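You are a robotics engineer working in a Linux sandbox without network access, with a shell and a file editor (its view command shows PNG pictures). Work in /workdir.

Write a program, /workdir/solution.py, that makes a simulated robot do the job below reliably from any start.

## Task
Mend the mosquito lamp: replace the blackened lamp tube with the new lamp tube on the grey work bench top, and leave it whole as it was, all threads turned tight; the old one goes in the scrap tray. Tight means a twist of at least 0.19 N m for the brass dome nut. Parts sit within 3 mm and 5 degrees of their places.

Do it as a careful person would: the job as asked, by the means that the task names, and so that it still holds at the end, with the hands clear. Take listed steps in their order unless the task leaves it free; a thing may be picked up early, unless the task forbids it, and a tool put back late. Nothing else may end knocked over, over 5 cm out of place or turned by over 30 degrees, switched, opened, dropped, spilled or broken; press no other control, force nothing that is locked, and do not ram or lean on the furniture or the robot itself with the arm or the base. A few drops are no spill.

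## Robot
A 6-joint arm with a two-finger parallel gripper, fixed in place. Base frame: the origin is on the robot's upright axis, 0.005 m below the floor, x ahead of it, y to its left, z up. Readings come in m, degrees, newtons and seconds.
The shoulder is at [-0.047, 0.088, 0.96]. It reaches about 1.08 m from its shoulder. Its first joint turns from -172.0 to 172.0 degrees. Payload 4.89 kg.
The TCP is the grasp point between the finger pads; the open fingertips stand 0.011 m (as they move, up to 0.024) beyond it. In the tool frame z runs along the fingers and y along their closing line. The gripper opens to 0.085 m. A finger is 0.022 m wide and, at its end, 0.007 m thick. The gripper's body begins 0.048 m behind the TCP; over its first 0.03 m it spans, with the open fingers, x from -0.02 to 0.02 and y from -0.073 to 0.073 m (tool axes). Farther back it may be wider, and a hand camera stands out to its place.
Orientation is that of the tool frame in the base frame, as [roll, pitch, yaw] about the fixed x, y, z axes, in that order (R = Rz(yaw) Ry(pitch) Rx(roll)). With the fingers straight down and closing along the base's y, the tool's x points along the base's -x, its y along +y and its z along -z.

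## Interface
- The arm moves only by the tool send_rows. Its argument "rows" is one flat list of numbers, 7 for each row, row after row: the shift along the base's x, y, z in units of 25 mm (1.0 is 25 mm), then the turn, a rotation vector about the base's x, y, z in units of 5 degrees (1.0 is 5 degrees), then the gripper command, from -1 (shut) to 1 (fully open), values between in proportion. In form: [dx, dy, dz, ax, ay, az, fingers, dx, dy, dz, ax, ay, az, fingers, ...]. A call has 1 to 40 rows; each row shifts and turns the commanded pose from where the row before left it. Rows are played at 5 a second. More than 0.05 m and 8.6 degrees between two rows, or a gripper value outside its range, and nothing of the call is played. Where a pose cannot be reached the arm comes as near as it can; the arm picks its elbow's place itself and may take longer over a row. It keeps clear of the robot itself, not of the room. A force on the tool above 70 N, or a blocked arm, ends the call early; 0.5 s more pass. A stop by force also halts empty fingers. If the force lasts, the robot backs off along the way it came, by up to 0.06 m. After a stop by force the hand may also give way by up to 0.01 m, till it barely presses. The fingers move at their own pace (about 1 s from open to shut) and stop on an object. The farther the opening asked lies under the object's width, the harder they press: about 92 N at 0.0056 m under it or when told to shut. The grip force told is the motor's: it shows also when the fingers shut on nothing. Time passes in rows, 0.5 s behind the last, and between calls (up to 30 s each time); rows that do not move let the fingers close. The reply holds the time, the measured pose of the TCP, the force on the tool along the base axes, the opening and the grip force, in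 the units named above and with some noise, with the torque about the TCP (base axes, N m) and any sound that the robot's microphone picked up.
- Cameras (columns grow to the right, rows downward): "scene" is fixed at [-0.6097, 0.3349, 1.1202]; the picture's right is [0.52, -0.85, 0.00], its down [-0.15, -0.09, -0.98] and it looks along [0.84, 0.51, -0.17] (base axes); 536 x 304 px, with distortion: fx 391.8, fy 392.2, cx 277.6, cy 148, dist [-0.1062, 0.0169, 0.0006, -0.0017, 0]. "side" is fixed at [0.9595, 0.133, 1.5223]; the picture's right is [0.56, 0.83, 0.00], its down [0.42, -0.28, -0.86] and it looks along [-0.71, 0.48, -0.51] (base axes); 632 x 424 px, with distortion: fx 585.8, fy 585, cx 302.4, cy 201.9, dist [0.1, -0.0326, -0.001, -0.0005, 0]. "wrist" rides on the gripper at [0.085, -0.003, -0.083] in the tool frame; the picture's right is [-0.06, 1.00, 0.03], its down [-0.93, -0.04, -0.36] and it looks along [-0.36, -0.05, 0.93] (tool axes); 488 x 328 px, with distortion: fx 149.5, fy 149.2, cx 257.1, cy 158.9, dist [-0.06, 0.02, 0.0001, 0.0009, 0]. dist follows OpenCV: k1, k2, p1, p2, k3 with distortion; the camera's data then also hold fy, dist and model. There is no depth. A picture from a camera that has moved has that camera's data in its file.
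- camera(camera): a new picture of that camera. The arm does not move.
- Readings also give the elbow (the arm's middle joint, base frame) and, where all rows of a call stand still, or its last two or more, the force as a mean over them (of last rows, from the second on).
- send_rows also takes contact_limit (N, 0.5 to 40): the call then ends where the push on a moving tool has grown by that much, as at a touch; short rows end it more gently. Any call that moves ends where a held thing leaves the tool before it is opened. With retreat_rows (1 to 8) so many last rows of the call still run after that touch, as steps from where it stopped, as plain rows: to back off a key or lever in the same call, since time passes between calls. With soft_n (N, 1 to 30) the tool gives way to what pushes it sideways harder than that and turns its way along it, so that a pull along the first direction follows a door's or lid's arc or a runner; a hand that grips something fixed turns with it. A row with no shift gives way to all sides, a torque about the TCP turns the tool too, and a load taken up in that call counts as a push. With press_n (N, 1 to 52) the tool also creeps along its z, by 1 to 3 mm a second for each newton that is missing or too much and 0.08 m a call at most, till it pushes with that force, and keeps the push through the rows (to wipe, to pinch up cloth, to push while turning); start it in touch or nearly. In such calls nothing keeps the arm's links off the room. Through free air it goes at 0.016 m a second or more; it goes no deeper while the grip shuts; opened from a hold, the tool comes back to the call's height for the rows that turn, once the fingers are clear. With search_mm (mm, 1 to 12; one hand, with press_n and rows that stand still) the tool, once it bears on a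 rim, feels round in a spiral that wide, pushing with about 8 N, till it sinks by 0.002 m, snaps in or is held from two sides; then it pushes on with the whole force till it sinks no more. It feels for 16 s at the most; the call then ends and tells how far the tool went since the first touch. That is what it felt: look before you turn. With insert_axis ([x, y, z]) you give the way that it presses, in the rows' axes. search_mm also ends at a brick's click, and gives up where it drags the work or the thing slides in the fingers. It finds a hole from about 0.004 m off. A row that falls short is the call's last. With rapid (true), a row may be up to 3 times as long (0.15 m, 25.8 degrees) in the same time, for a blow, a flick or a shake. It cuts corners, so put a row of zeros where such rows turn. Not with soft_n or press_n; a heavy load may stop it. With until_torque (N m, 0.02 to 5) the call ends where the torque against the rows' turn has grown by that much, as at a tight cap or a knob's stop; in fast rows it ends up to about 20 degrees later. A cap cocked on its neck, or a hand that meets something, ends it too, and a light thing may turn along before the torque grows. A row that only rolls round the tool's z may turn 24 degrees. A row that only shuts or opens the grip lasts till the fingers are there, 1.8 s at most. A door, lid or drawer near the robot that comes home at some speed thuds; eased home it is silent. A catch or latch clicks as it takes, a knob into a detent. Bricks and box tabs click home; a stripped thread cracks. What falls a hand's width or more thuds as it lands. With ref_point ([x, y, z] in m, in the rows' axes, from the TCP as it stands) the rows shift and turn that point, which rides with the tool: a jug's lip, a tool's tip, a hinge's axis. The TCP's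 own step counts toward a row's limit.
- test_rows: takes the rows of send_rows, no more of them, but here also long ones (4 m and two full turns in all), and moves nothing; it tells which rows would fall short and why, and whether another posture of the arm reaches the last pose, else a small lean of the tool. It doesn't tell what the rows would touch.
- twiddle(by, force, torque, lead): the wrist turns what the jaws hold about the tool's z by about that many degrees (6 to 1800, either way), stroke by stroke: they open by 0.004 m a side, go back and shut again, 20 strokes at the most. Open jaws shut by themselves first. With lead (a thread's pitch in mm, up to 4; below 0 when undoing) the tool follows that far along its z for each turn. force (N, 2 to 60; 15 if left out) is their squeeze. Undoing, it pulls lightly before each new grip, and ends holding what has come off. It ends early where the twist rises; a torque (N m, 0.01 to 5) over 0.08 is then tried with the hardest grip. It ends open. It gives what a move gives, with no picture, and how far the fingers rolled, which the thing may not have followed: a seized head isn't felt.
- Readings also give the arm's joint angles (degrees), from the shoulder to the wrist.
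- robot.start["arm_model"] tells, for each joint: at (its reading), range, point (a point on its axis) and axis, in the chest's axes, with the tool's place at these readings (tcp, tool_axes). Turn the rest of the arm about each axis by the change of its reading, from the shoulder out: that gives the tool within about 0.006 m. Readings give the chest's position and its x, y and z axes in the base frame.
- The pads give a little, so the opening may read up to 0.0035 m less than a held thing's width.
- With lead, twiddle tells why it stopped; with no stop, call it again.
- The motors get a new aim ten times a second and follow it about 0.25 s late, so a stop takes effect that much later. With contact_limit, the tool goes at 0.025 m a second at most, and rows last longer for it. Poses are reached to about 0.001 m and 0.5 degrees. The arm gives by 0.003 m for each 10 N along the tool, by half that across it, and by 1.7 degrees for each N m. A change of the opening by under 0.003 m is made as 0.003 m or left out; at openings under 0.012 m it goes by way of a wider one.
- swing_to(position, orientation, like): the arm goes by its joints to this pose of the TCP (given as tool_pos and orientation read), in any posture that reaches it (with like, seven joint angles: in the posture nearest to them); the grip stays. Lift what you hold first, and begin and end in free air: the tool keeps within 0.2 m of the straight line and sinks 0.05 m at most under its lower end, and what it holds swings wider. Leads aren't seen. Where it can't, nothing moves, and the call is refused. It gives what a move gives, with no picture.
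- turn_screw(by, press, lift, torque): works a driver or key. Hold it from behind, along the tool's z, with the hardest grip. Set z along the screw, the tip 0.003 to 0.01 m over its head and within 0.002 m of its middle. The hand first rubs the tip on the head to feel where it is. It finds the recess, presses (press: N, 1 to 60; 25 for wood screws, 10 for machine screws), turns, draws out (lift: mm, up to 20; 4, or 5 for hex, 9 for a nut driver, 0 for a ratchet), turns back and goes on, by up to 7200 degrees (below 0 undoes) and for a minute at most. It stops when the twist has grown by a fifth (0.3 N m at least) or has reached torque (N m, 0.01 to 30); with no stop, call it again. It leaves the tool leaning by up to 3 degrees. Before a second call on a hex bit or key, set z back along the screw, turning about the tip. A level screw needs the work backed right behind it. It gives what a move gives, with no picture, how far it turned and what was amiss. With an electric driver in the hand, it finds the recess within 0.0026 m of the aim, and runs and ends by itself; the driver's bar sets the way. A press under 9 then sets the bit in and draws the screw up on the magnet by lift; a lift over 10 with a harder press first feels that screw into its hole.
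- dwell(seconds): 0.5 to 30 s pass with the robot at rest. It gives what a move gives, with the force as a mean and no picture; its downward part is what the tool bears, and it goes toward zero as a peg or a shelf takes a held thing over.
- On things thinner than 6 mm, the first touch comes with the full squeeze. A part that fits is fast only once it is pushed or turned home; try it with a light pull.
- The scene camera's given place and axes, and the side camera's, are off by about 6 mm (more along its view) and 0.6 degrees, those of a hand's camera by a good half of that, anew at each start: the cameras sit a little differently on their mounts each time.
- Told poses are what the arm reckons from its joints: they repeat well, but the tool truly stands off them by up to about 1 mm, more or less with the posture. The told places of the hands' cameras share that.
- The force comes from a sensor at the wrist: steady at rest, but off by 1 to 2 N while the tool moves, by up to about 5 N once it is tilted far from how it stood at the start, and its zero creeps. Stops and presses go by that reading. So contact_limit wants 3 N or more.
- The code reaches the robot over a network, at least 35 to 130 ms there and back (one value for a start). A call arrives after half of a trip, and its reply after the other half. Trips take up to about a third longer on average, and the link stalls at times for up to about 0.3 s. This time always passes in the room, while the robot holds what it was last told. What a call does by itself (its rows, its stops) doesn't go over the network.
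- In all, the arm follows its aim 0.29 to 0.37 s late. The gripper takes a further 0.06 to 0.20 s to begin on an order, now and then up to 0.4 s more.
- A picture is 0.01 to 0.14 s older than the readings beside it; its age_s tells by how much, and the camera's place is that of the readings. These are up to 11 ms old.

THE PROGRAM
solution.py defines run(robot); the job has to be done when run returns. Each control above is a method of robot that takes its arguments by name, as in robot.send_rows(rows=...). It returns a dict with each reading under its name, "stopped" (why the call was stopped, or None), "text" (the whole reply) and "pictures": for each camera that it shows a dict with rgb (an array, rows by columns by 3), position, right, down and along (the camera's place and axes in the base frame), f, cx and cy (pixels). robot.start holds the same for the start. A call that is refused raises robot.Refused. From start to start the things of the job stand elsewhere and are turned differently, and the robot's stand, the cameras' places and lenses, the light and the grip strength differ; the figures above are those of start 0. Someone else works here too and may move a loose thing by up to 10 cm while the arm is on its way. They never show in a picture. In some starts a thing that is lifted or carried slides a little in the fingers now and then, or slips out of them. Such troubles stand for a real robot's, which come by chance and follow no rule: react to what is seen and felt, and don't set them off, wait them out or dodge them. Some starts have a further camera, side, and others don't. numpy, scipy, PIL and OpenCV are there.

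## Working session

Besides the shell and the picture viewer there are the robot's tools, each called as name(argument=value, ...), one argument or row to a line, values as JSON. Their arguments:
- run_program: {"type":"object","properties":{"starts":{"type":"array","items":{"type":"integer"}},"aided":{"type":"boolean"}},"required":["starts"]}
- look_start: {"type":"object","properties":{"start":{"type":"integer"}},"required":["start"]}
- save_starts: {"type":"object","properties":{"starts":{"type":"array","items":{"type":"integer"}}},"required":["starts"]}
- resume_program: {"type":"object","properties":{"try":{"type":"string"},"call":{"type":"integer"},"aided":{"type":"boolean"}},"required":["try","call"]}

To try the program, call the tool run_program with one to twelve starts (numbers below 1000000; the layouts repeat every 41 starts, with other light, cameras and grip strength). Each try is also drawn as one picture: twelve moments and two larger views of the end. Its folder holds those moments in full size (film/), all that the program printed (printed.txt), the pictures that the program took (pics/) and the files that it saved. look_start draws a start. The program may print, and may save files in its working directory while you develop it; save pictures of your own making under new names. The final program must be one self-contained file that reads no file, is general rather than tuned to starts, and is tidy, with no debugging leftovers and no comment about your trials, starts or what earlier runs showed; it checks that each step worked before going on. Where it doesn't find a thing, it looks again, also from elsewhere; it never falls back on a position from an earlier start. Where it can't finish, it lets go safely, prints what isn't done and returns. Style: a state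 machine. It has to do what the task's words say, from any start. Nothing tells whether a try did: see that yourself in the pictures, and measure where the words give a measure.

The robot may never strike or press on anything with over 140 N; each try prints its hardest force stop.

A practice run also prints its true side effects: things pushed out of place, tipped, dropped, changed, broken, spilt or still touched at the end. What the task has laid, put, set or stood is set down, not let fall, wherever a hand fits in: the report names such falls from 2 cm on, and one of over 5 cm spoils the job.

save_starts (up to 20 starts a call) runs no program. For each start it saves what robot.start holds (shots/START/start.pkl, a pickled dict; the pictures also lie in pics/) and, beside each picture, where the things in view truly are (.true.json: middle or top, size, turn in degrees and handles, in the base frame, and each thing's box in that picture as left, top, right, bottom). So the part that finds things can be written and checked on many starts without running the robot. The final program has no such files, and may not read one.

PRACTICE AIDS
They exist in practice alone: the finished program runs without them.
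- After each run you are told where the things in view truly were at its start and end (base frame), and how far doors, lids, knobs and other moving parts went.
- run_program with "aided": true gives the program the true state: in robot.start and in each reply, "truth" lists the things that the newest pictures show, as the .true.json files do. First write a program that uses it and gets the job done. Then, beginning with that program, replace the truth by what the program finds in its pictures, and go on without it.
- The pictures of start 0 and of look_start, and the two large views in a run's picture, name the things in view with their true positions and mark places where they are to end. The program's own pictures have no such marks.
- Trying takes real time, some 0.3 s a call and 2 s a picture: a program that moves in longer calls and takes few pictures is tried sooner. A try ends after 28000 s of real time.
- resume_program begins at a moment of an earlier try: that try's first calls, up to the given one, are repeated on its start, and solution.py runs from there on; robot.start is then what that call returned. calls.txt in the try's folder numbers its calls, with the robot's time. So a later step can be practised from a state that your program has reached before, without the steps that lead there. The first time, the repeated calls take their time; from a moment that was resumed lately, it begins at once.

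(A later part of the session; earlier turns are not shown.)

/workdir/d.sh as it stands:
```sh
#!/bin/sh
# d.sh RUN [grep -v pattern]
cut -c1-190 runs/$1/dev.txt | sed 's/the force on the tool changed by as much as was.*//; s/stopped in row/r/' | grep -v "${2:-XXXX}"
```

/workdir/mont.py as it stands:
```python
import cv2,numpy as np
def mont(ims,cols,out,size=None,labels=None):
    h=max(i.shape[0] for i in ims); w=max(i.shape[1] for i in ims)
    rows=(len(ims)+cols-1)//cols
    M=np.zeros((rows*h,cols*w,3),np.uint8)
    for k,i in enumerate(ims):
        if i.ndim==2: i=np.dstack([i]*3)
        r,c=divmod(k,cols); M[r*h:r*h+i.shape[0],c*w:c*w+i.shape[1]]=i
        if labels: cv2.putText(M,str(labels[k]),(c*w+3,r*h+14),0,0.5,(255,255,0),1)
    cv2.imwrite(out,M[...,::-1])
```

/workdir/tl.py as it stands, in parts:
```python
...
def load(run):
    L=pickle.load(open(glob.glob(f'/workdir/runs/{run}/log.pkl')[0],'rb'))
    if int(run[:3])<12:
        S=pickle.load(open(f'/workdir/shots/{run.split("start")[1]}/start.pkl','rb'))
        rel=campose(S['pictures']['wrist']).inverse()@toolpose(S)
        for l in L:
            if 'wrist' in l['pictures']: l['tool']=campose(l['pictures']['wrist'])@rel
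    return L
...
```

```bash
cd /workdir && python - <<'E'
from tl import *
S=[216,125,233,231,145,190,176,270,251,167,173,213,230,263,232,252,153,234,166,271]
mont([cv2.resize(pickle.load(open(f'shots/{s}/start.pkl','rb'))['pictures']['wrist']['rgb'][:260],None,fx=0.65,fy=0.65,interpolation=cv2.INTER_AREA) for s in S],5,'v/a.png',labels=[str(s) for s in S])
E
```

```text
(no output)
```

View /workdir/v/a.png

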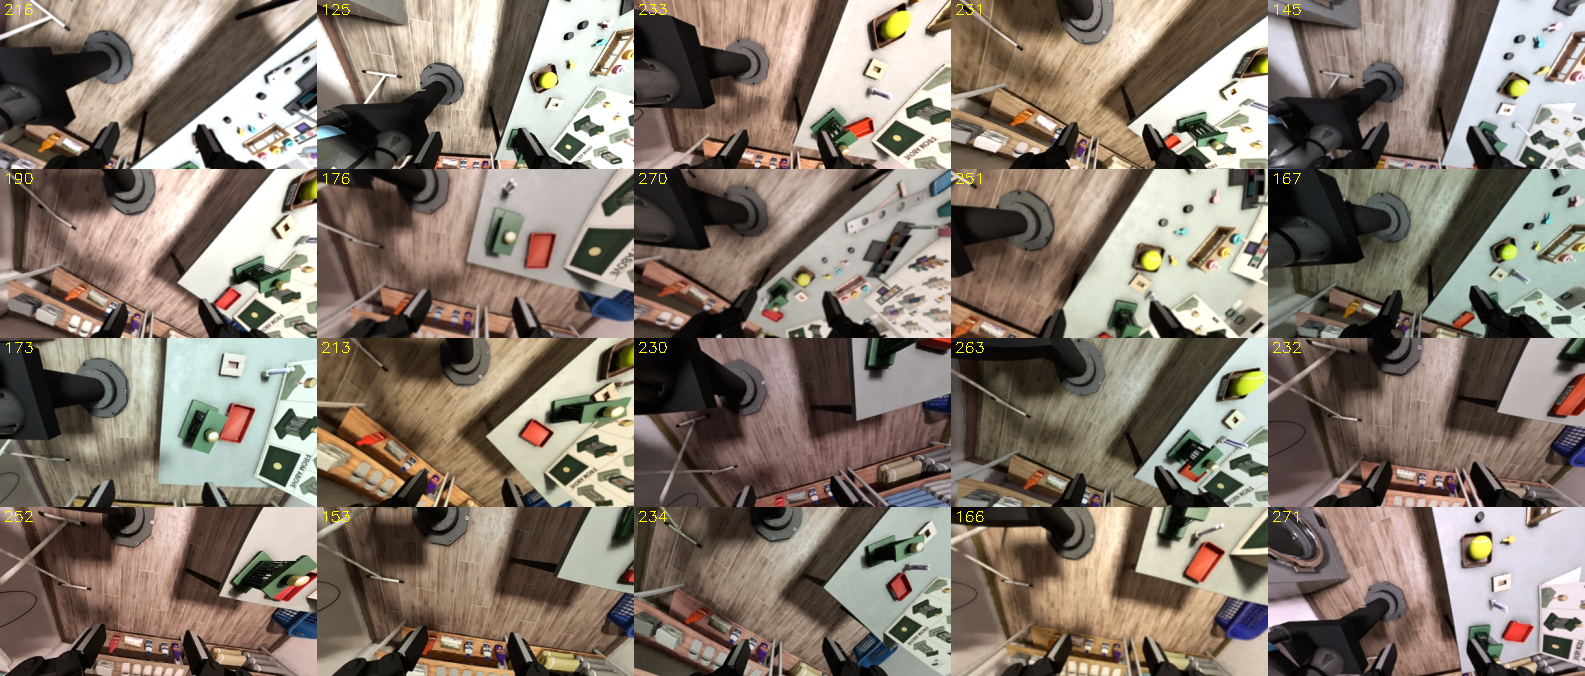

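run_program(
  starts=[96,216,125,231,176,270,167,230],
  aided=true,
)

```text
start 96: the program ran to its end; ended at 1420 s after 642 calls; force stops 0; side effects: none; picture: runs/039_start96/film.png
truly, at the start (base frame, m): mosquito lamp base middle [0.219, 0.775, 0.82], turned -7.0 degrees; lamp tube middle [0.085, 0.817, 0.788], turned 58.0 degrees; lamp tube middle [0.196, 0.778, 0.808], turned -7.0 degrees; lamp cage middle [0.219, 0.775, 0.815], turned -7.0 degrees; lamp roof middle [0.219, 0.775, 0.877], turned -7.0 degrees; brass dome nut middle [0.219, 0.775, 0.901], turned -58.0 degrees; blackened lamp tube middle [0.242, 0.772, 0.808], turned -7.0 degrees; scrap tray top [0.224, 0.629, 0.743], turned 114.0 degrees; scrap tray middle [0.224, 0.629, 0.752], turned 114.0 degrees
truly, at the end (base frame, m): mosquito lamp base middle [0.219, 0.775, 0.82], turned -7.0 degrees; lamp tube middle [0.243, 0.772, 0.808], turned 174.0 degrees; lamp tube middle [0.197, 0.777, 0.808], turned -7.0 degrees; lamp cage middle [0.219, 0.774, 0.815], turned -6.0 degrees; lamp roof middle [0.22, 0.775, 0.877], turned -6.0 degrees; brass dome nut middle [0.219, 0.775, 0.899], turned 18.0 degrees; blackened lamp tube middle [0.224, 0.633, 0.75], turned -66.0 degrees; scrap tray top [0.225, 0.627, 0.743], turned 114.0 degrees; scrap tray middle [0.225, 0.627, 0.752], turned 114.0 degrees; lamp leaflet middle [0.222, 1.045, 0.882], turned -19.0 degrees; tennis ball middle [-0.082, 0.656, 0.776], turned -58.0 degrees
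remove_roof: the roof is not where it was
fit_new_tube: the lamp is not where it was
fit_new_tube: the lamp is not where it was
fit_new_tube: the lamp is not where it was
fit_new_tube: the lamp is not where it was
fit_new_tube: the lamp is not where it was
The lamp is mended; its nut took a twist of 0.30 N m.

start 216: the program ran to its end; ended at 970 s after 451 calls; force stops 0; side effects: none; picture: runs/039_start216/film.png
truly, at the start (base frame, m): mosquito lamp base middle [0.507, 0.658, 0.818], turned -45.0 degrees; lamp tube middle [0.552, 0.532, 0.786], turned 33.0 degrees; lamp tube middle [0.491, 0.674, 0.806], turned -45.0 degrees; lamp cage middle [0.507, 0.658, 0.813], turned -45.0 degrees; lamp roof middle [0.507, 0.658, 0.874], turned -45.0 degrees; brass dome nut middle [0.507, 0.658, 0.896], turned -45.0 degrees; blackened lamp tube middle [0.523, 0.641, 0.806], turned -45.0 degrees; scrap tray top [0.677, 0.543, 0.741], turned -42.0 degrees; tennis ball middle [0.251, 0.707, 0.774], turned -72.0 degrees
truly, at the end (base frame, m): mosquito lamp base middle [0.507, 0.657, 0.818], turned -45.0 degrees; lamp tube middle [0.524, 0.641, 0.806], turned 134.0 degrees; lamp tube middle [0.492, 0.673, 0.806], turned -45.0 degrees; lamp cage middle [0.507, 0.657, 0.813], turned -45.0 degrees; lamp roof middle [0.507, 0.658, 0.874], turned -45.0 degrees; brass dome nut middle [0.507, 0.657, 0.896], turned -163.0 degrees; blackened lamp tube middle [0.682, 0.538, 0.749], turned 138.0 degrees; scrap tray top [0.677, 0.543, 0.741], turned -42.0 degrees; lamp leaflet middle [0.671, 0.826, 0.864], turned -26.0 degrees; scrap tray middle [0.677, 0.543, 0.751], turned -42.0 degrees; tennis ball middle [0.251, 0.707, 0.774], turned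 -72.0 degrees; brown lost property dish middle [0.251, 0.707, 0.75], turned -72.0 degrees; pink pump middle [0.284, 0.959, 0.8], turned -40.0 degrees
fit_roof: the roof is not where it was
The lamp is mended; its nut took a twist of 0.30 N m.

start 125: the program ran to its end; ended at 1053 s after 479 calls; force stops 0; side effects: none; picture: runs/039_start125/film.png
truly, at the start (base frame, m): mosquito lamp base middle [0.129, 0.628, 0.819], turned -8.0 degrees; lamp tube middle [0.188, 0.722, 0.788], turned -169.0 degrees; lamp tube middle [0.107, 0.631, 0.807], turned -8.0 degrees; lamp cage middle [0.129, 0.628, 0.814], turned -8.0 degrees; lamp roof middle [0.129, 0.628, 0.874], turned -8.0 degrees; brass dome nut middle [0.129, 0.628, 0.896], turned -8.0 degrees; blackened lamp tube middle [0.151, 0.625, 0.807], turned -8.0 degrees; scrap tray top [0.28, 0.775, 0.744], turned -21.0 degrees; tennis ball middle [-0.218, 0.695, 0.777], turned -60.0 degrees
truly, at the end (base frame, m): mosquito lamp base middle [0.129, 0.628, 0.819], turned -8.0 degrees; lamp tube middle [0.151, 0.625, 0.807], turned -8.0 degrees; lamp tube middle [0.107, 0.631, 0.807], turned -8.0 degrees; lamp cage middle [0.129, 0.628, 0.814], turned -8.0 degrees; lamp roof middle [0.128, 0.628, 0.874], turned -7.0 degrees; brass dome nut middle [0.129, 0.628, 0.896], turned 8.0 degrees; blackened lamp tube middle [0.275, 0.777, 0.751], turned 160.0 degrees; scrap tray top [0.28, 0.775, 0.744], turned -21.0 degrees; scrap tray middle [0.28, 0.775, 0.753], turned -21.0 degrees
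The lamp is mended; its nut took a twist of 0.30 N m.

start 231: the program ran to its end; ended at 1128 s after 535 calls; force stops 0; side effects: none; picture: runs/039_start231/film.png
truly, at the start (base frame, m): mosquito lamp base middle [0.615, 0.68, 0.82], turned -67.0 degrees; lamp tube middle [0.482, 0.891, 0.788], turned 64.0 degrees; lamp tube middle [0.606, 0.7, 0.807], turned -67.0 degrees; lamp cage middle [0.615, 0.68, 0.814], turned -67.0 degrees; lamp roof middle [0.615, 0.68, 0.875], turned -67.0 degrees; brass dome nut middle [0.615, 0.68, 0.898], turned -134.0 degrees; blackened lamp tube middle [0.624, 0.659, 0.807], turned -67.0 degrees; scrap tray top [0.77, 0.601, 0.743], turned -34.0 degrees
truly, at the end (base frame, m): mosquito lamp base middle [0.616, 0.679, 0.82], turned -66.0 degrees; lamp tube middle [0.625, 0.658, 0.807], turned -67.0 degrees; lamp tube middle [0.607, 0.7, 0.807], turned -66.0 degrees; lamp cage middle [0.615, 0.679, 0.814], turned -66.0 degrees; lamp roof middle [0.615, 0.68, 0.875], turned -66.0 degrees; brass dome nut middle [0.616, 0.679, 0.897], turned 9.0 degrees; blackened lamp tube middle [0.772, 0.601, 0.758], turned 58.0 degrees; scrap tray top [0.773, 0.599, 0.743], turned -34.0 degrees; lamp leaflet middle [0.773, 0.876, 0.88], turned -29.0 degrees; scrap tray middle [0.773, 0.599, 0.753], turned -34.0 degrees; tennis ball middle [0.317, 0.793, 0.777], turned 9.0 degrees
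The lamp is mended; its nut took a twist of 0.30 N m.

start 176: the program ran to its end; ended at 1131 s after 538 calls; force stops 0; side effects: none; picture: runs/039_start176/film.png
truly, at the start (base frame, m): mosquito lamp base middle [0.28, 0.606, 0.819], turned -11.0 degrees; lamp tube middle [0.15, 0.606, 0.788], turned -39.0 degrees; lamp tube middle [0.259, 0.61, 0.807], turned -11.0 degrees; lamp cage middle [0.28, 0.606, 0.814], turned -11.0 degrees; lamp roof middle [0.28, 0.606, 0.873], turned -11.0 degrees; brass dome nut middle [0.28, 0.606, 0.896], turned -30.0 degrees; blackened lamp tube middle [0.302, 0.602, 0.807], turned -11.0 degrees; scrap tray top [0.346, 0.763, 0.745], turned 5.0 degrees
truly, at the end (base frame, m): mosquito lamp base middle [0.28, 0.605, 0.819], turned -11.0 degrees; lamp tube middle [0.303, 0.601, 0.807], turned -11.0 degrees; lamp tube middle [0.259, 0.609, 0.807], turned -11.0 degrees; lamp cage middle [0.28, 0.606, 0.814], turned -11.0 degrees; lamp roof middle [0.28, 0.606, 0.873], turned -10.0 degrees; brass dome nut middle [0.28, 0.605, 0.895], turned 42.0 degrees; blackened lamp tube middle [0.34, 0.761, 0.752], turned -175.0 degrees; scrap tray top [0.347, 0.763, 0.745], turned 5.0 degrees; scrap tray middle [0.347, 0.763, 0.754], turned 5.0 degrees
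The lamp is mended; its nut took a twist of 0.30 N m.

start 270: the program ran to its end; ended at 2020 s after 920 calls; force stops 0; side effects: sd shampoo head was pushed out of place; picture: runs/039_start270/film.png
truly, at the start (base frame, m): mosquito lamp base middle [0.37, 0.48, 0.826], turned -43.0 degrees; lamp tube middle [0.457, 0.385, 0.795], turned -115.0 degrees; lamp tube middle [0.354, 0.495, 0.814], turned -43.0 degrees; lamp cage middle [0.37, 0.48, 0.821], turned -43.0 degrees; lamp roof middle [0.37, 0.48, 0.88], turned -43.0 degrees; brass dome nut middle [0.37, 0.48, 0.903], turned 137.0 degrees; blackened lamp tube middle [0.386, 0.465, 0.814], turned -43.0 degrees; scrap tray top [0.593, 0.428, 0.752], turned 54.0 degrees; tennis ball middle [0.275, 0.604, 0.786], turned -32.0 degrees; thumb nut middle [0.173, 0.697, 0.76], turned -41.0 degrees; brown lost property dish middle [0.275, 0.604, 0.761], turned -32.0 degrees; yellow pump head middle [0.262, 0.726, 0.76], turned 0.0 degrees
truly, at the end (base frame, m): mosquito lamp base middle [0.371, 0.48, 0.826], turned -44.0 degrees; lamp tube middle [0.387, 0.466, 0.814], turned -43.0 degrees; lamp tube middle [0.355, 0.496, 0.814], turned -44.0 degrees; lamp cage middle [0.371, 0.48, 0.821], turned -43.0 degrees; lamp roof middle [0.371, 0.48, 0.88], turned -45.0 degrees; brass dome nut middle [0.363, 0.689, 0.759], turned 120.0 degrees; blackened lamp tube middle [0.596, 0.429, 0.759], turned -125.0 degrees; scrap tray top [0.592, 0.426, 0.752], turned 55.0 degrees; yellow pump head middle [0.484, 0.526, 0.758], turned 81.0 degrees; scrap tray middle [0.592, 0.426, 0.762], turned 55.0 degrees; tennis ball middle [0.275, 0.604, 0.786], turned -32.0 degrees; brown lost property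 dish middle [0.275, 0.604, 0.761], turned -32.0 degrees; pink pump middle [0.353, 0.833, 0.812], turned -42.0 degrees; lamp leaflet middle [0.747, 0.751, 0.881], turned -57.0 degrees; thumb nut middle [0.173, 0.697, 0.76], turned -41.0 degrees; yellow pump middle [0.313, 0.869, 0.812], turned -42.0 degrees
fit_nut: the dome nut is not to be found
fit_nut: the dome nut is not to be found
run_nut_down: the nut does not run down its thread
run_nut_down: something stands where the dome nut was to go
run_nut_down: the dome nut is not where it was
fit_nut: the hand met something on its way
fit_nut: the hand met something on its way
run_nut_down: the nut does not run down its thread
fit_nut: the hand met something on its way
fit_nut: the hand met something on its way
Not done: the dome nut is not on the lamp; the dome nut is not tightened

start 167: the program ran to its end; ended at 984 s after 456 calls; force stops 0; side effects: none; picture: runs/039_start167/film.png
truly, at the start (base frame, m): mosquito lamp base middle [0.476, 0.749, 0.819], turned -74.0 degrees; lamp tube middle [0.279, 0.852, 0.787], turned 78.0 degrees; lamp tube middle [0.469, 0.771, 0.806], turned -74.0 degrees; lamp cage middle [0.476, 0.749, 0.813], turned -74.0 degrees; lamp roof middle [0.476, 0.749, 0.875], turned -74.0 degrees; brass dome nut middle [0.476, 0.749, 0.899], turned 86.0 degrees; blackened lamp tube middle [0.482, 0.727, 0.806], turned -74.0 degrees; scrap tray top [0.626, 0.629, 0.742], turned -37.0 degrees; tennis ball middle [0.16, 0.762, 0.775], turned 28.0 degrees
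truly, at the end (base frame, m): mosquito lamp base middle [0.476, 0.749, 0.819], turned -74.0 degrees; lamp tube middle [0.482, 0.727, 0.806], turned 106.0 degrees; lamp tube middle [0.469, 0.771, 0.806], turned -74.0 degrees; lamp cage middle [0.476, 0.75, 0.813], turned -73.0 degrees; lamp roof middle [0.476, 0.748, 0.875], turned -73.0 degrees; brass dome nut middle [0.476, 0.749, 0.897], turned -54.0 degrees; blackened lamp tube middle [0.623, 0.63, 0.749], turned 144.0 degrees; scrap tray top [0.626, 0.629, 0.742], turned -37.0 degrees; lamp leaflet middle [0.609, 0.987, 0.861], turned -44.0 degrees; scrap tray middle [0.626, 0.629, 0.752], turned -37.0 degrees; tennis ball middle [0.16, 0.762, 0.775], turned 28.0 degrees
The lamp is mended; its nut took a twist of 0.30 N m.

start 230: the program ran to its end; ended at 1044 s after 505 calls; force stops 0; side effects: none; picture: runs/039_start230/film.png
truly, at the start (base frame, m): mosquito lamp base middle [0.003, 0.696, 0.823], turned 1.0 degrees; lamp tube middle [-0.165, 0.73, 0.792], turned -70.0 degrees; lamp tube middle [-0.018, 0.696, 0.811], turned 1.0 degrees; lamp cage middle [0.003, 0.696, 0.817], turned 1.0 degrees; lamp roof middle [0.003, 0.696, 0.875], turned 1.0 degrees; brass dome nut middle [0.003, 0.696, 0.897], turned -128.0 degrees; blackened lamp tube middle [0.025, 0.696, 0.811], turned 1.0 degrees; scrap tray top [-0.018, 0.884, 0.75], turned -104.0 degrees
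truly, at the end (base frame, m): mosquito lamp base middle [0.003, 0.696, 0.823], turned 1.0 degrees; lamp tube middle [0.024, 0.697, 0.811], turned 1.0 degrees; lamp tube middle [-0.018, 0.696, 0.811], turned 1.0 degrees; lamp cage middle [0.004, 0.696, 0.817], turned 1.0 degrees; lamp roof middle [0.003, 0.695, 0.875], turned 1.0 degrees; brass dome nut middle [0.003, 0.696, 0.896], turned 34.0 degrees; blackened lamp tube middle [-0.019, 0.878, 0.757], turned -105.0 degrees; scrap tray top [-0.018, 0.887, 0.75], turned -104.0 degrees; scrap tray middle [-0.018, 0.887, 0.76], turned -104.0 degrees
The lamp is mended; its nut took a twist of 0.30 N m.
```

```bash
cd /workdir && python st.py '039_*' m | grep "moved" ; ./d.sh 039_start270 | grep "dome nut" | cut -c1-170 | head -16; echo; ./d.sh 039_start96 | grep -B1 "FAILED" | cut -c1-170 | head -12; ./d.sh 039_start96 | grep "recognise new\|recognise dome\|confirm new\|confirm dome" | cut -c1-150 | sed -n '1,4p;$p'; echo; ./d.sh 039_start231 | sed -n '/STATE scrap_old/,/STATE fit_new/p' | cut -c1-200 | tail -9
```

```text
   moved lamp roof 52 fit_roof [ 0.019 -0.057  0.   ]
 271.9 #127   study dome nut pic 20 0.58 0.62 0.64 0.64 0.09 0.11 0.11 0.11 ERR[-0.2 -0.4 -0.7] yaw 0.0 tilt 0.2/0 
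 290.5 #132   confirm dome nut pic 21 0.35 0.36/0.30@0 0.25/0.08@7 d [-0.4 -0.1] 0.0 ERR[-0.5 -1.2 -1.1] yaw 0.0 tilt 0.0/0
 660.0 #295   recognise dome nut pic 58 2 0.51/0.62@0 0.30/0.40@117 0.29/0.80@165 0.23/0.10@315 ERR[-101.9 47.1 -1.1] yaw 0.0 tilt 0.0/0
 667.1 #299   recognise dome nut pic 60 2 0.51/0.64@0 0.50/0.98@111 0.33/0.85@117 0.22/0.00@255 ERR[-0.7 -1.0 -1.1] yaw 0.0 tilt 0.0/0
 674.2 #303   recognise dome nut pic 62 2 0.51/0.62@0 0.30/0.45@117 0.25/0.09@316 0.25/0.80@157 ERR[-102.1 47.3 -1.1] yaw 0.0 tilt 0.0/0
 681.4 #307   recognise dome nut pic 64 2 0.56/0.65@0 0.51/0.98@111 0.37/0.79@107 0.24/0.00@259 ERR[-0.8 -1.1 -1.1] yaw 0.0 tilt 0.0/0
 688.9 #311   recognise dome nut pic 66 2 0.52/0.62@0 0.31/0.14@109 0.26/0.12@315 0.24/0.83@163 ERR[-102.0 47.2 -1.1] yaw 0.0 tilt 0.0/0
 688.9 #311 PRINT fit_nut: the dome nut is not to be found
 710.1 #322   recognise dome nut pic 70 2 0.56/0.61@0 0.50/0.98@111 0.34/0.80@115 0.22/0.00@262 ERR[-1.0 -1.2 -1.1] yaw 0.0 tilt 0.0/0
 717.2 #326   recognise dome nut pic 72 2 0.50/0.60@0 0.42/0.30@112 0.30/0.11@315 0.27/0.82@158 ERR[-102.2 46.9 -1.1] yaw 0.0 tilt 0.0/0
 724.3 #330   recognise dome nut pic 74 2 0.51/0.62@0 0.49/0.98@111 0.35/0.79@112 0.15/0.00@257 ERR[-0.8 -1.3 -1.1] yaw 0.0 tilt 0.0/0
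 731.4 #334   recognise dome nut pic 76 2 0.49/0.61@0 0.31/0.16@110 0.28/0.84@159 0.27/0.11@315 ERR[-102.1 47.2 -1.1] yaw 0.0 tilt 0.0/0
 738.5 #338   recognise dome nut pic 78 2 0.55/0.64@0 0.47/0.98@111 0.30/0.79@113 0.10/0.00@261 ERR[-1.1 -1.0 -1.1] yaw 0.0 tilt 0.0/0
 738.5 #338 PRINT fit_nut: the dome nut is not to be found
 759.5 #349   recognise dome nut pic 82 2 0.51/0.62@0 0.31/0.17@110 0.27/0.12@315 0.27/0.81@161 ERR[-101.9 47.3 -1.1] yaw 0.0 tilt 0.0/0
 766.8 #353   recognise dome nut pic 84 2 0.50/0.98@0 0.49/0.63@111 0.30/0.80@91 0.18/0.00@317 ERR[-101.2 46.1 -1.1] yaw 0.0 tilt 0.0/0

 314.3 #140     touch True bottom 0.8
 319.6 #143   confirm roof pic 27 0.44 0.44/0.00@0 0.26/0.00@20 FAILED ERR[0.1 0.3 0.2] yaw -0.2 tilt 0.0/0
--
 512.5 #224   study new tube pic 47 0.56 0.58 0.58 0.54 0.42 0.40 0.41 0.40 ERR[1.0 0.1 0.5] yaw -3.6 tilt 0.1/0 SLID [-0.0 0.0 0.0] [0.0 -0.0 -4.4] -> ERR[1.0 0.1 0.5] y
 512.5 #224   confirm lamp base pic 47 0.59 0.68/0.00@0 0.50/0.00@29 FAILED ERR[0.6 0.4 0.6] yaw -0.5 tilt 0.0/0
--
 602.7 #262   study new tube pic 58 0.56 0.58 0.59 0.55 0.41 0.40 0.43 0.44 ERR[1.1 0.3 0.1] yaw -0.8 tilt 0.2/0 
 602.7 #262   confirm lamp base pic 58 0.59 0.69/0.02@0 0.50/0.00@29 FAILED ERR[0.6 0.4 0.6] yaw -0.6 tilt 0.0/0
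--
 691.5 #298   study new tube pic 69 0.58 0.61 0.61 0.57 0.43 0.42 0.43 0.42 ERR[1.6 0.1 0.2] yaw 2.1 tilt 0.2/0 
 691.5 #298   confirm lamp base pic 69 0.62 0.71/0.00@0 0.51/0.00@29 FAILED ERR[0.6 0.4 0.6] yaw -0.5 tilt 0.0/0
--
 116.7 #47   recognise new tube pic 21 5 0.37/0.37@0 0.30/0.30@5 0.29/0.26@8 0.20/0.31@3 ERR[0.7 1.1 0.5] yaw -3.0 tilt 0.0/0
 278.4 #126   confirm dome nut pic 24 0.31 0.34/0.35@0 0.27/0.10@8 d [-0.1 0.0] 0.0 ERR[0.3 -0.7 0.5] yaw 0.0 tilt 0.0/0
 479.1 #210   recognise new tube pic 45 5 0.45/0.37@0 0.41/0.42@108 0.37/0.29@7 0.35/0.51@108 ERR[0.1 0.5 0.5] yaw -2.6 tilt 0.0/0
 489.6 #213   confirm new tube pic 46 0.40 0.41/0.08@0 0.40/0.19@13 d [0.3 0.0] -0.2 ERR[0.4 0.5 0.5] yaw -2.9 tilt 0.0/0
1416.2 #639   confirm dome nut pic 130 0.59 0.59/0.49@0 0.26/0.18@10 d [0.1 -0.8] 0.0 ERR[1.2 -1.0 0.7] yaw 0.0 tilt 0.0/0

 425.2 #191   study blackened tube pic 36 0.72 0.73 0.73 0.71 0.65 0.51 0.50 0.49 ERR[-0.2 -0.6 0.9] yaw 0.3 tilt 28.1/28 
 425.2 #191   confirm scrap tray pic 36 0.52 0.59/0.49@0 0.58/0.64@23 d [0.5 0.4] 1.5 ERR[1.2 -2.7 0.5] yaw 1.5 tilt 0.0/0
 434.1 #193       stop r 13: 
 437.4 #193     touch True bottom 8.4
 437.4 #194       stop r 25: the held thing left the tool; the commanded pose is [-0.2, 0.1, -0.6] z 0.0333 
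 448.4 #196 STATE scrap_old_tube
 456.9 #200   recognise scrap tray pic 38 2 0.77/0.89@0 0.50/0.85@22 0.47/0.59@24 0.38/0.33@31 ERR[-1.5 -2.2 0.5] yaw 0.3 tilt 0.0/0
 456.9 #200   cover 0.17
 456.9 #200 STATE fit_new_tube
```

```bash
cd /workdir && wc -l src/*.py && cat src/h_scene.py
```

```text
   92 src/a_head.py
  174 src/b_arm.py
   91 src/c_shapes.py
   90 src/d_things.py
  121 src/e_view.py
  129 src/f_fit.py
  158 src/g_search.py
  210 src/h_scene.py
  268 src/i_hand.py
  366 src/j_job.py
 1699 total


# ---------------------------------------------------------------- keeping track of the things

BENCH_HEIGHT = 0.74     # where the search for the bench top begins
HEADROOM = 0.195        # over the bench top, clear of the whole lamp
OVERVIEW = 0.32         # over the bench top, clear of the leaflet


class Scene:
    """Where the things are, and the looking that keeps this up to date."""

    def __init__(self, arm):
        self.arm = arm
        self.calibration = Calibration()
        self.base = Thing("lamp base", BASE, "green")
        self.cage = Thing("cage", CAGE, "black or green")
        self.roof = Thing("roof", ROOF, "green")
        self.nut = Thing("dome nut", NUT, "brass")
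        self.new_tube = Thing("new tube", TUBE, "violet")
        self.old_tube = Thing("blackened tube", TUBE, "black or violet")
        self.sound_tube = Thing("sound tube", TUBE, "violet")
        self.tray = Thing("scrap tray", TRAY, "red")
        self.parts = [self.base, self.cage, self.roof, self.nut, self.new_tube, self.old_tube, self.sound_tube]
        self.seats = {self.base: 0 * UP, self.cage: BASE_TOP * UP, self.roof: ROOF_SEAT * UP, self.nut: NUT_SEAT * UP}
        self.mounted = set(self.seats)
        self.level = BENCH_HEIGHT
        self.bench = None

    @property
    def scale(self):
        return self.base.size[0]

    @property
    def lamp(self):
        """The base and all that is mounted on it, as one thing."""
        solids = [Solid(solid.corners + self.seats[part])
                  for part in self.parts if part in self.mounted for solid in part.solids]
        return replace(self.base, name="lamp", solids=solids)

    def seat(self, part, yaw=0.0):
        return upright(self.base.to_world(self.seats[part]), self.base.pose.yaw + yaw)

    def place_lamp(self, pose, size=None):
        self.base.pose = pose
        for part in self.parts:
            part.size = part.size if size is None else size
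        for part in self.mounted:
            part.pose = self.seat(part)

    def others(self, *but):
        return [thing for thing in self.parts + [self.tray] if thing.pose is not None and thing not in but]

    def under(self, position):
        return flat(position) + self.level * UP

    def look(self):
        picture = self.arm.robot.camera(camera="wrist")["pictures"]["wrist"]
        return View(picture, self.arm.pose, self.arm.gap, self.calibration)

    def look_from(self, spot, height, turned=0.0, back=0.0):
        """A view with the empty hand over a spot, or some way back from it toward the camera's side."""
        arm = self.arm
        yaw = arm.facing_out(spot) + turned
        pose = arm.reach.pulled_in(downward(self.under(spot) + height * UP + back * heading(yaw), yaw))
        top = max(pose.p[2], arm.aim.p[2])
        arm.opening = arm.FULL_GAP
        if arm.move(arm.aim.at_height(top), pose.at_height(top), pose, rest=2):
            raise Trouble("the arm was stopped on its way to a look")
        return self.look()

    def close_views(self, spot, turns, back=0.0):
        turns = sorted(turns, reverse=self.arm.reach.posture(self.arm.pose)[1] < 0)
        return [self.look_from(spot, HEADROOM + 0.012, turned, back) for turned in turns]

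    def wide_views(self, spot, spread):
        out = unit(flat(spot - self.arm.reach.shoulder))
        steps = ((-0.6, 0), (-0.5, 1), (0.6, 1), (0.7, 0), (0.6, -1), (-0.5, -1))
        return [self.look_from(spot + spread * (ahead * out + aside * np.cross(UP, out)), OVERVIEW)
                for ahead, aside in steps]

    def subject(self, thing):
        """A thing as it is looked for, and the things that may hide it; the base is sought with all that is on it."""
        return (self.lamp, self.others(*self.mounted)) if thing is self.base else (thing, self.others(thing))

    def likeliest_lamp(self, views, spot):
        lamp = replace(self.lamp, size=np.ones(3))
        starts = [lamp.at(pose @ upright(0 * UP, yaw))
                  for pose in lamp_poses(views, spot, 0.6) for yaw in range(0, 180, 30)]
        return best_fit(starts, views, leeway(lift=0.015, size=0.03), searches=(10, 8, 6, 4, 3, 2))[1]

    def recognise(self, thing, views, spot, radius):
        """The thing as the views show it within a radius of a spot, or None."""
        shape, others = self.subject(thing)
        starts = guesses(shape, views, self.under(spot), radius, others=others, count=3)
        if thing.pose is not None:
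            starts.append(shape)
        if thing.solids is TUBE:
            starts = [start.at(start.pose.turned(yaw * UP, start.middle)) for start in starts for yaw in (0, 60, 120)]
        if thing in self.seats and thing is not self.base:
            starts.append(shape.at(self.seat(thing)))
        doubt = leeway(stretch=0.08 * (thing is self.tray), yaw=20.0 * (thing is not self.nut))
        score, found = best_fit(starts, views, doubt, others)
        return found if score > CREDIBLE and not self.clashes(found, others) else None

    def clashes(self, thing, others):
        """Whether a thing would stand on the bench where one of the others does."""
        foot = thing.pose.p + 0.005 * UP
        return foot[2] < self.level + 0.012 and any(other.distance([foot])[0] < 0 for other in others)

    def adopt(self, thing, found):
        """Takes over a sighting. The things look the same when turned half round, so the nearer way round is kept."""
        pose = found.pose
        if thing.pose is not None and pose.R[:, 0] @ thing.pose.R[:, 0] < 0:
            pose = pose @ upright(0 * UP, 180)
        if thing is self.base:
            unmoved = span(pose.p - thing.pose.p) < 0.002
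            self.place_lamp(Pose(thing.pose.p, pose.R) if unmoved else pose)
            return
        thing.pose, thing.size = pose, found.size
        self.mounted.discard(thing)
        if thing in self.seats and np.linalg.norm(pose.p - self.seat(thing).p) < 0.004:
            self.mounted.add(thing)

    def open_sides(self, thing):
        """Two turns of the wrist at which the other things hide a thing least."""
        shape, others = self.subject(thing)

        def unseen(turned):
            eye = self.under(shape.middle) + 0.085 * heading(self.arm.facing_out(shape.middle) + turned) + 0.29 * UP
            return sum(other.hides(eye, shape.corners, 0.005).mean() for other in others)
        return min(((middle - 50, middle + 50) for middle in (0, -45, 45, -90, 90)),
                   key=lambda turns: round(sum(map(unseen, turns)), 1))

    def locate(self, thing):
        """Looks at a thing from close by, and gives those views. If it has gone, searches ever more widely."""
        spot, spreads = thing.middle, [0.1, 0.22]
        for _ in range(5):
            views = self.close_views(spot, self.open_sides(thing))
            if glare(thing, views) > 0.25:
                views += self.close_views(spot, (-120, 0, 120))
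            found = self.recognise(thing, views, spot, 0.13)
            if found and span(found.middle - spot) < 0.03:
                self.adopt(thing, found)
                return views
            while not found and spreads:
                spread = spreads.pop(0)
                found = self.recognise(thing, self.wide_views(spot, spread), spot, 1.8 * spread)
            if not found:
                break
            self.adopt(thing, found)
            spot = thing.middle
        raise Trouble(f"the {thing.name} is not to be found")

    def confirm(self, thing, view, within=0.005):
        """Checks in a view that a thing is where it is believed to be, and gives its pose as seen there."""
        shape, others = self.subject(thing)
        doubt = leeway(shift=0.005, yaw=10.0 * (thing is not self.nut))
        found = fit(shape, [view], doubt / 3, others, searches=(3, 2, 2))
        score, rival = best_fit([found], [view], doubt, others)
        if score > credit(found, [view], others) + 0.08:
            found = rival
        if span(found.middle - shape.middle) > within or credit(found, [view], others) < 0.8 * CREDIBLE:
            raise Trouble(f"the {shape.name} is not where it was")
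        return found.pose

    def track_lamp(self, view):
        self.adopt(self.base, self.base.at(self.confirm(self.base, view)))

    def tray_cover(self):
        """Looks at the tray, and gives the share of its floor that something covers."""
        views = self.locate(self.tray)
        floor = self.tray.to_world(lattice(0.01 * UP, 0.05, 0, 0.002) * (1, 0.6, 1))
        redness = [sample(view.tints(0.8)[0], view.pixels(floor)) for view in views]
        return np.mean([red < 0.35 * np.median(red) for red in redness])

    def clearance(self, pose, opening, *but):
        """The least distance from the hand at a pose to the things around it."""
        hand = Thing("hand", gripper(round(opening, 3)) + WRIST_AND_CAMERA, pose=pose)
        points = np.vstack([self.bench.clutter] + [thing.outline for thing in self.others(*but)])
        points = points[np.linalg.norm(points - pose.apply(-0.1 * UP), axis=1) < 0.22]
        return hand.distance(points).min(initial=1.0) if hand.corners[:, 2].min() > self.level else -1.0

    def comfort(self, pose, opening, *but):
        """A mark for a hand pose: room around the hand counts most, then a wrist in mid range."""
        return min(self.clearance(pose, opening, *but), 0.03) - 0.00005 * abs(self.arm.reach.posture(pose)[1])

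    def free_places(self, thing, others):
        """Marked poses for standing a thing on the bench, the best first.

        A good one has room all round, is near the lamp, and is away from the bench's edge and from the tray."""
        bench, reach = self.bench, self.arm.reach
        spare = reach.radius(self.level + 0.14) - bench.distance(reach.shoulder)
        crowding = np.maximum(0.08 + np.ptp(thing.corners[:, 2]) - bench.distance(self.tray.pose.p), 0)
        appeal = (0.2 * np.minimum(bench.depth(bench.top), 0.11) + 0.3 * np.minimum(spare, 0.04)
                  - 0.06 * bench.distance(self.base.pose.p) - 0.2 * crowding)
        places = []
        for yaw, margin in bench.margins(thing, others).items():
            marks = (appeal + np.minimum(margin, 0.03) + 0.2) * (margin > 0.004) * (spare > 0)
            places += [(marks[cell], upright(bench.spots[cell], yaw)) for cell in peaks(marks, 7)[:3]]
        return sorted(places, key=lambda place: -place[0])

    def prospects(self, newcomer, *but):
        """A mark for the room that a newcomer on the bench leaves for the big parts that are still to come off."""
        total, others = 0.0, self.others(*but) + [newcomer]
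        for part in (self.roof, self.cage):
            if part in self.mounted and self.new_tube not in self.mounted:
                for mark, pose in self.free_places(part, others)[:1]:
                    total, others = total + mark, others + [part.at(pose)]
        return total
```

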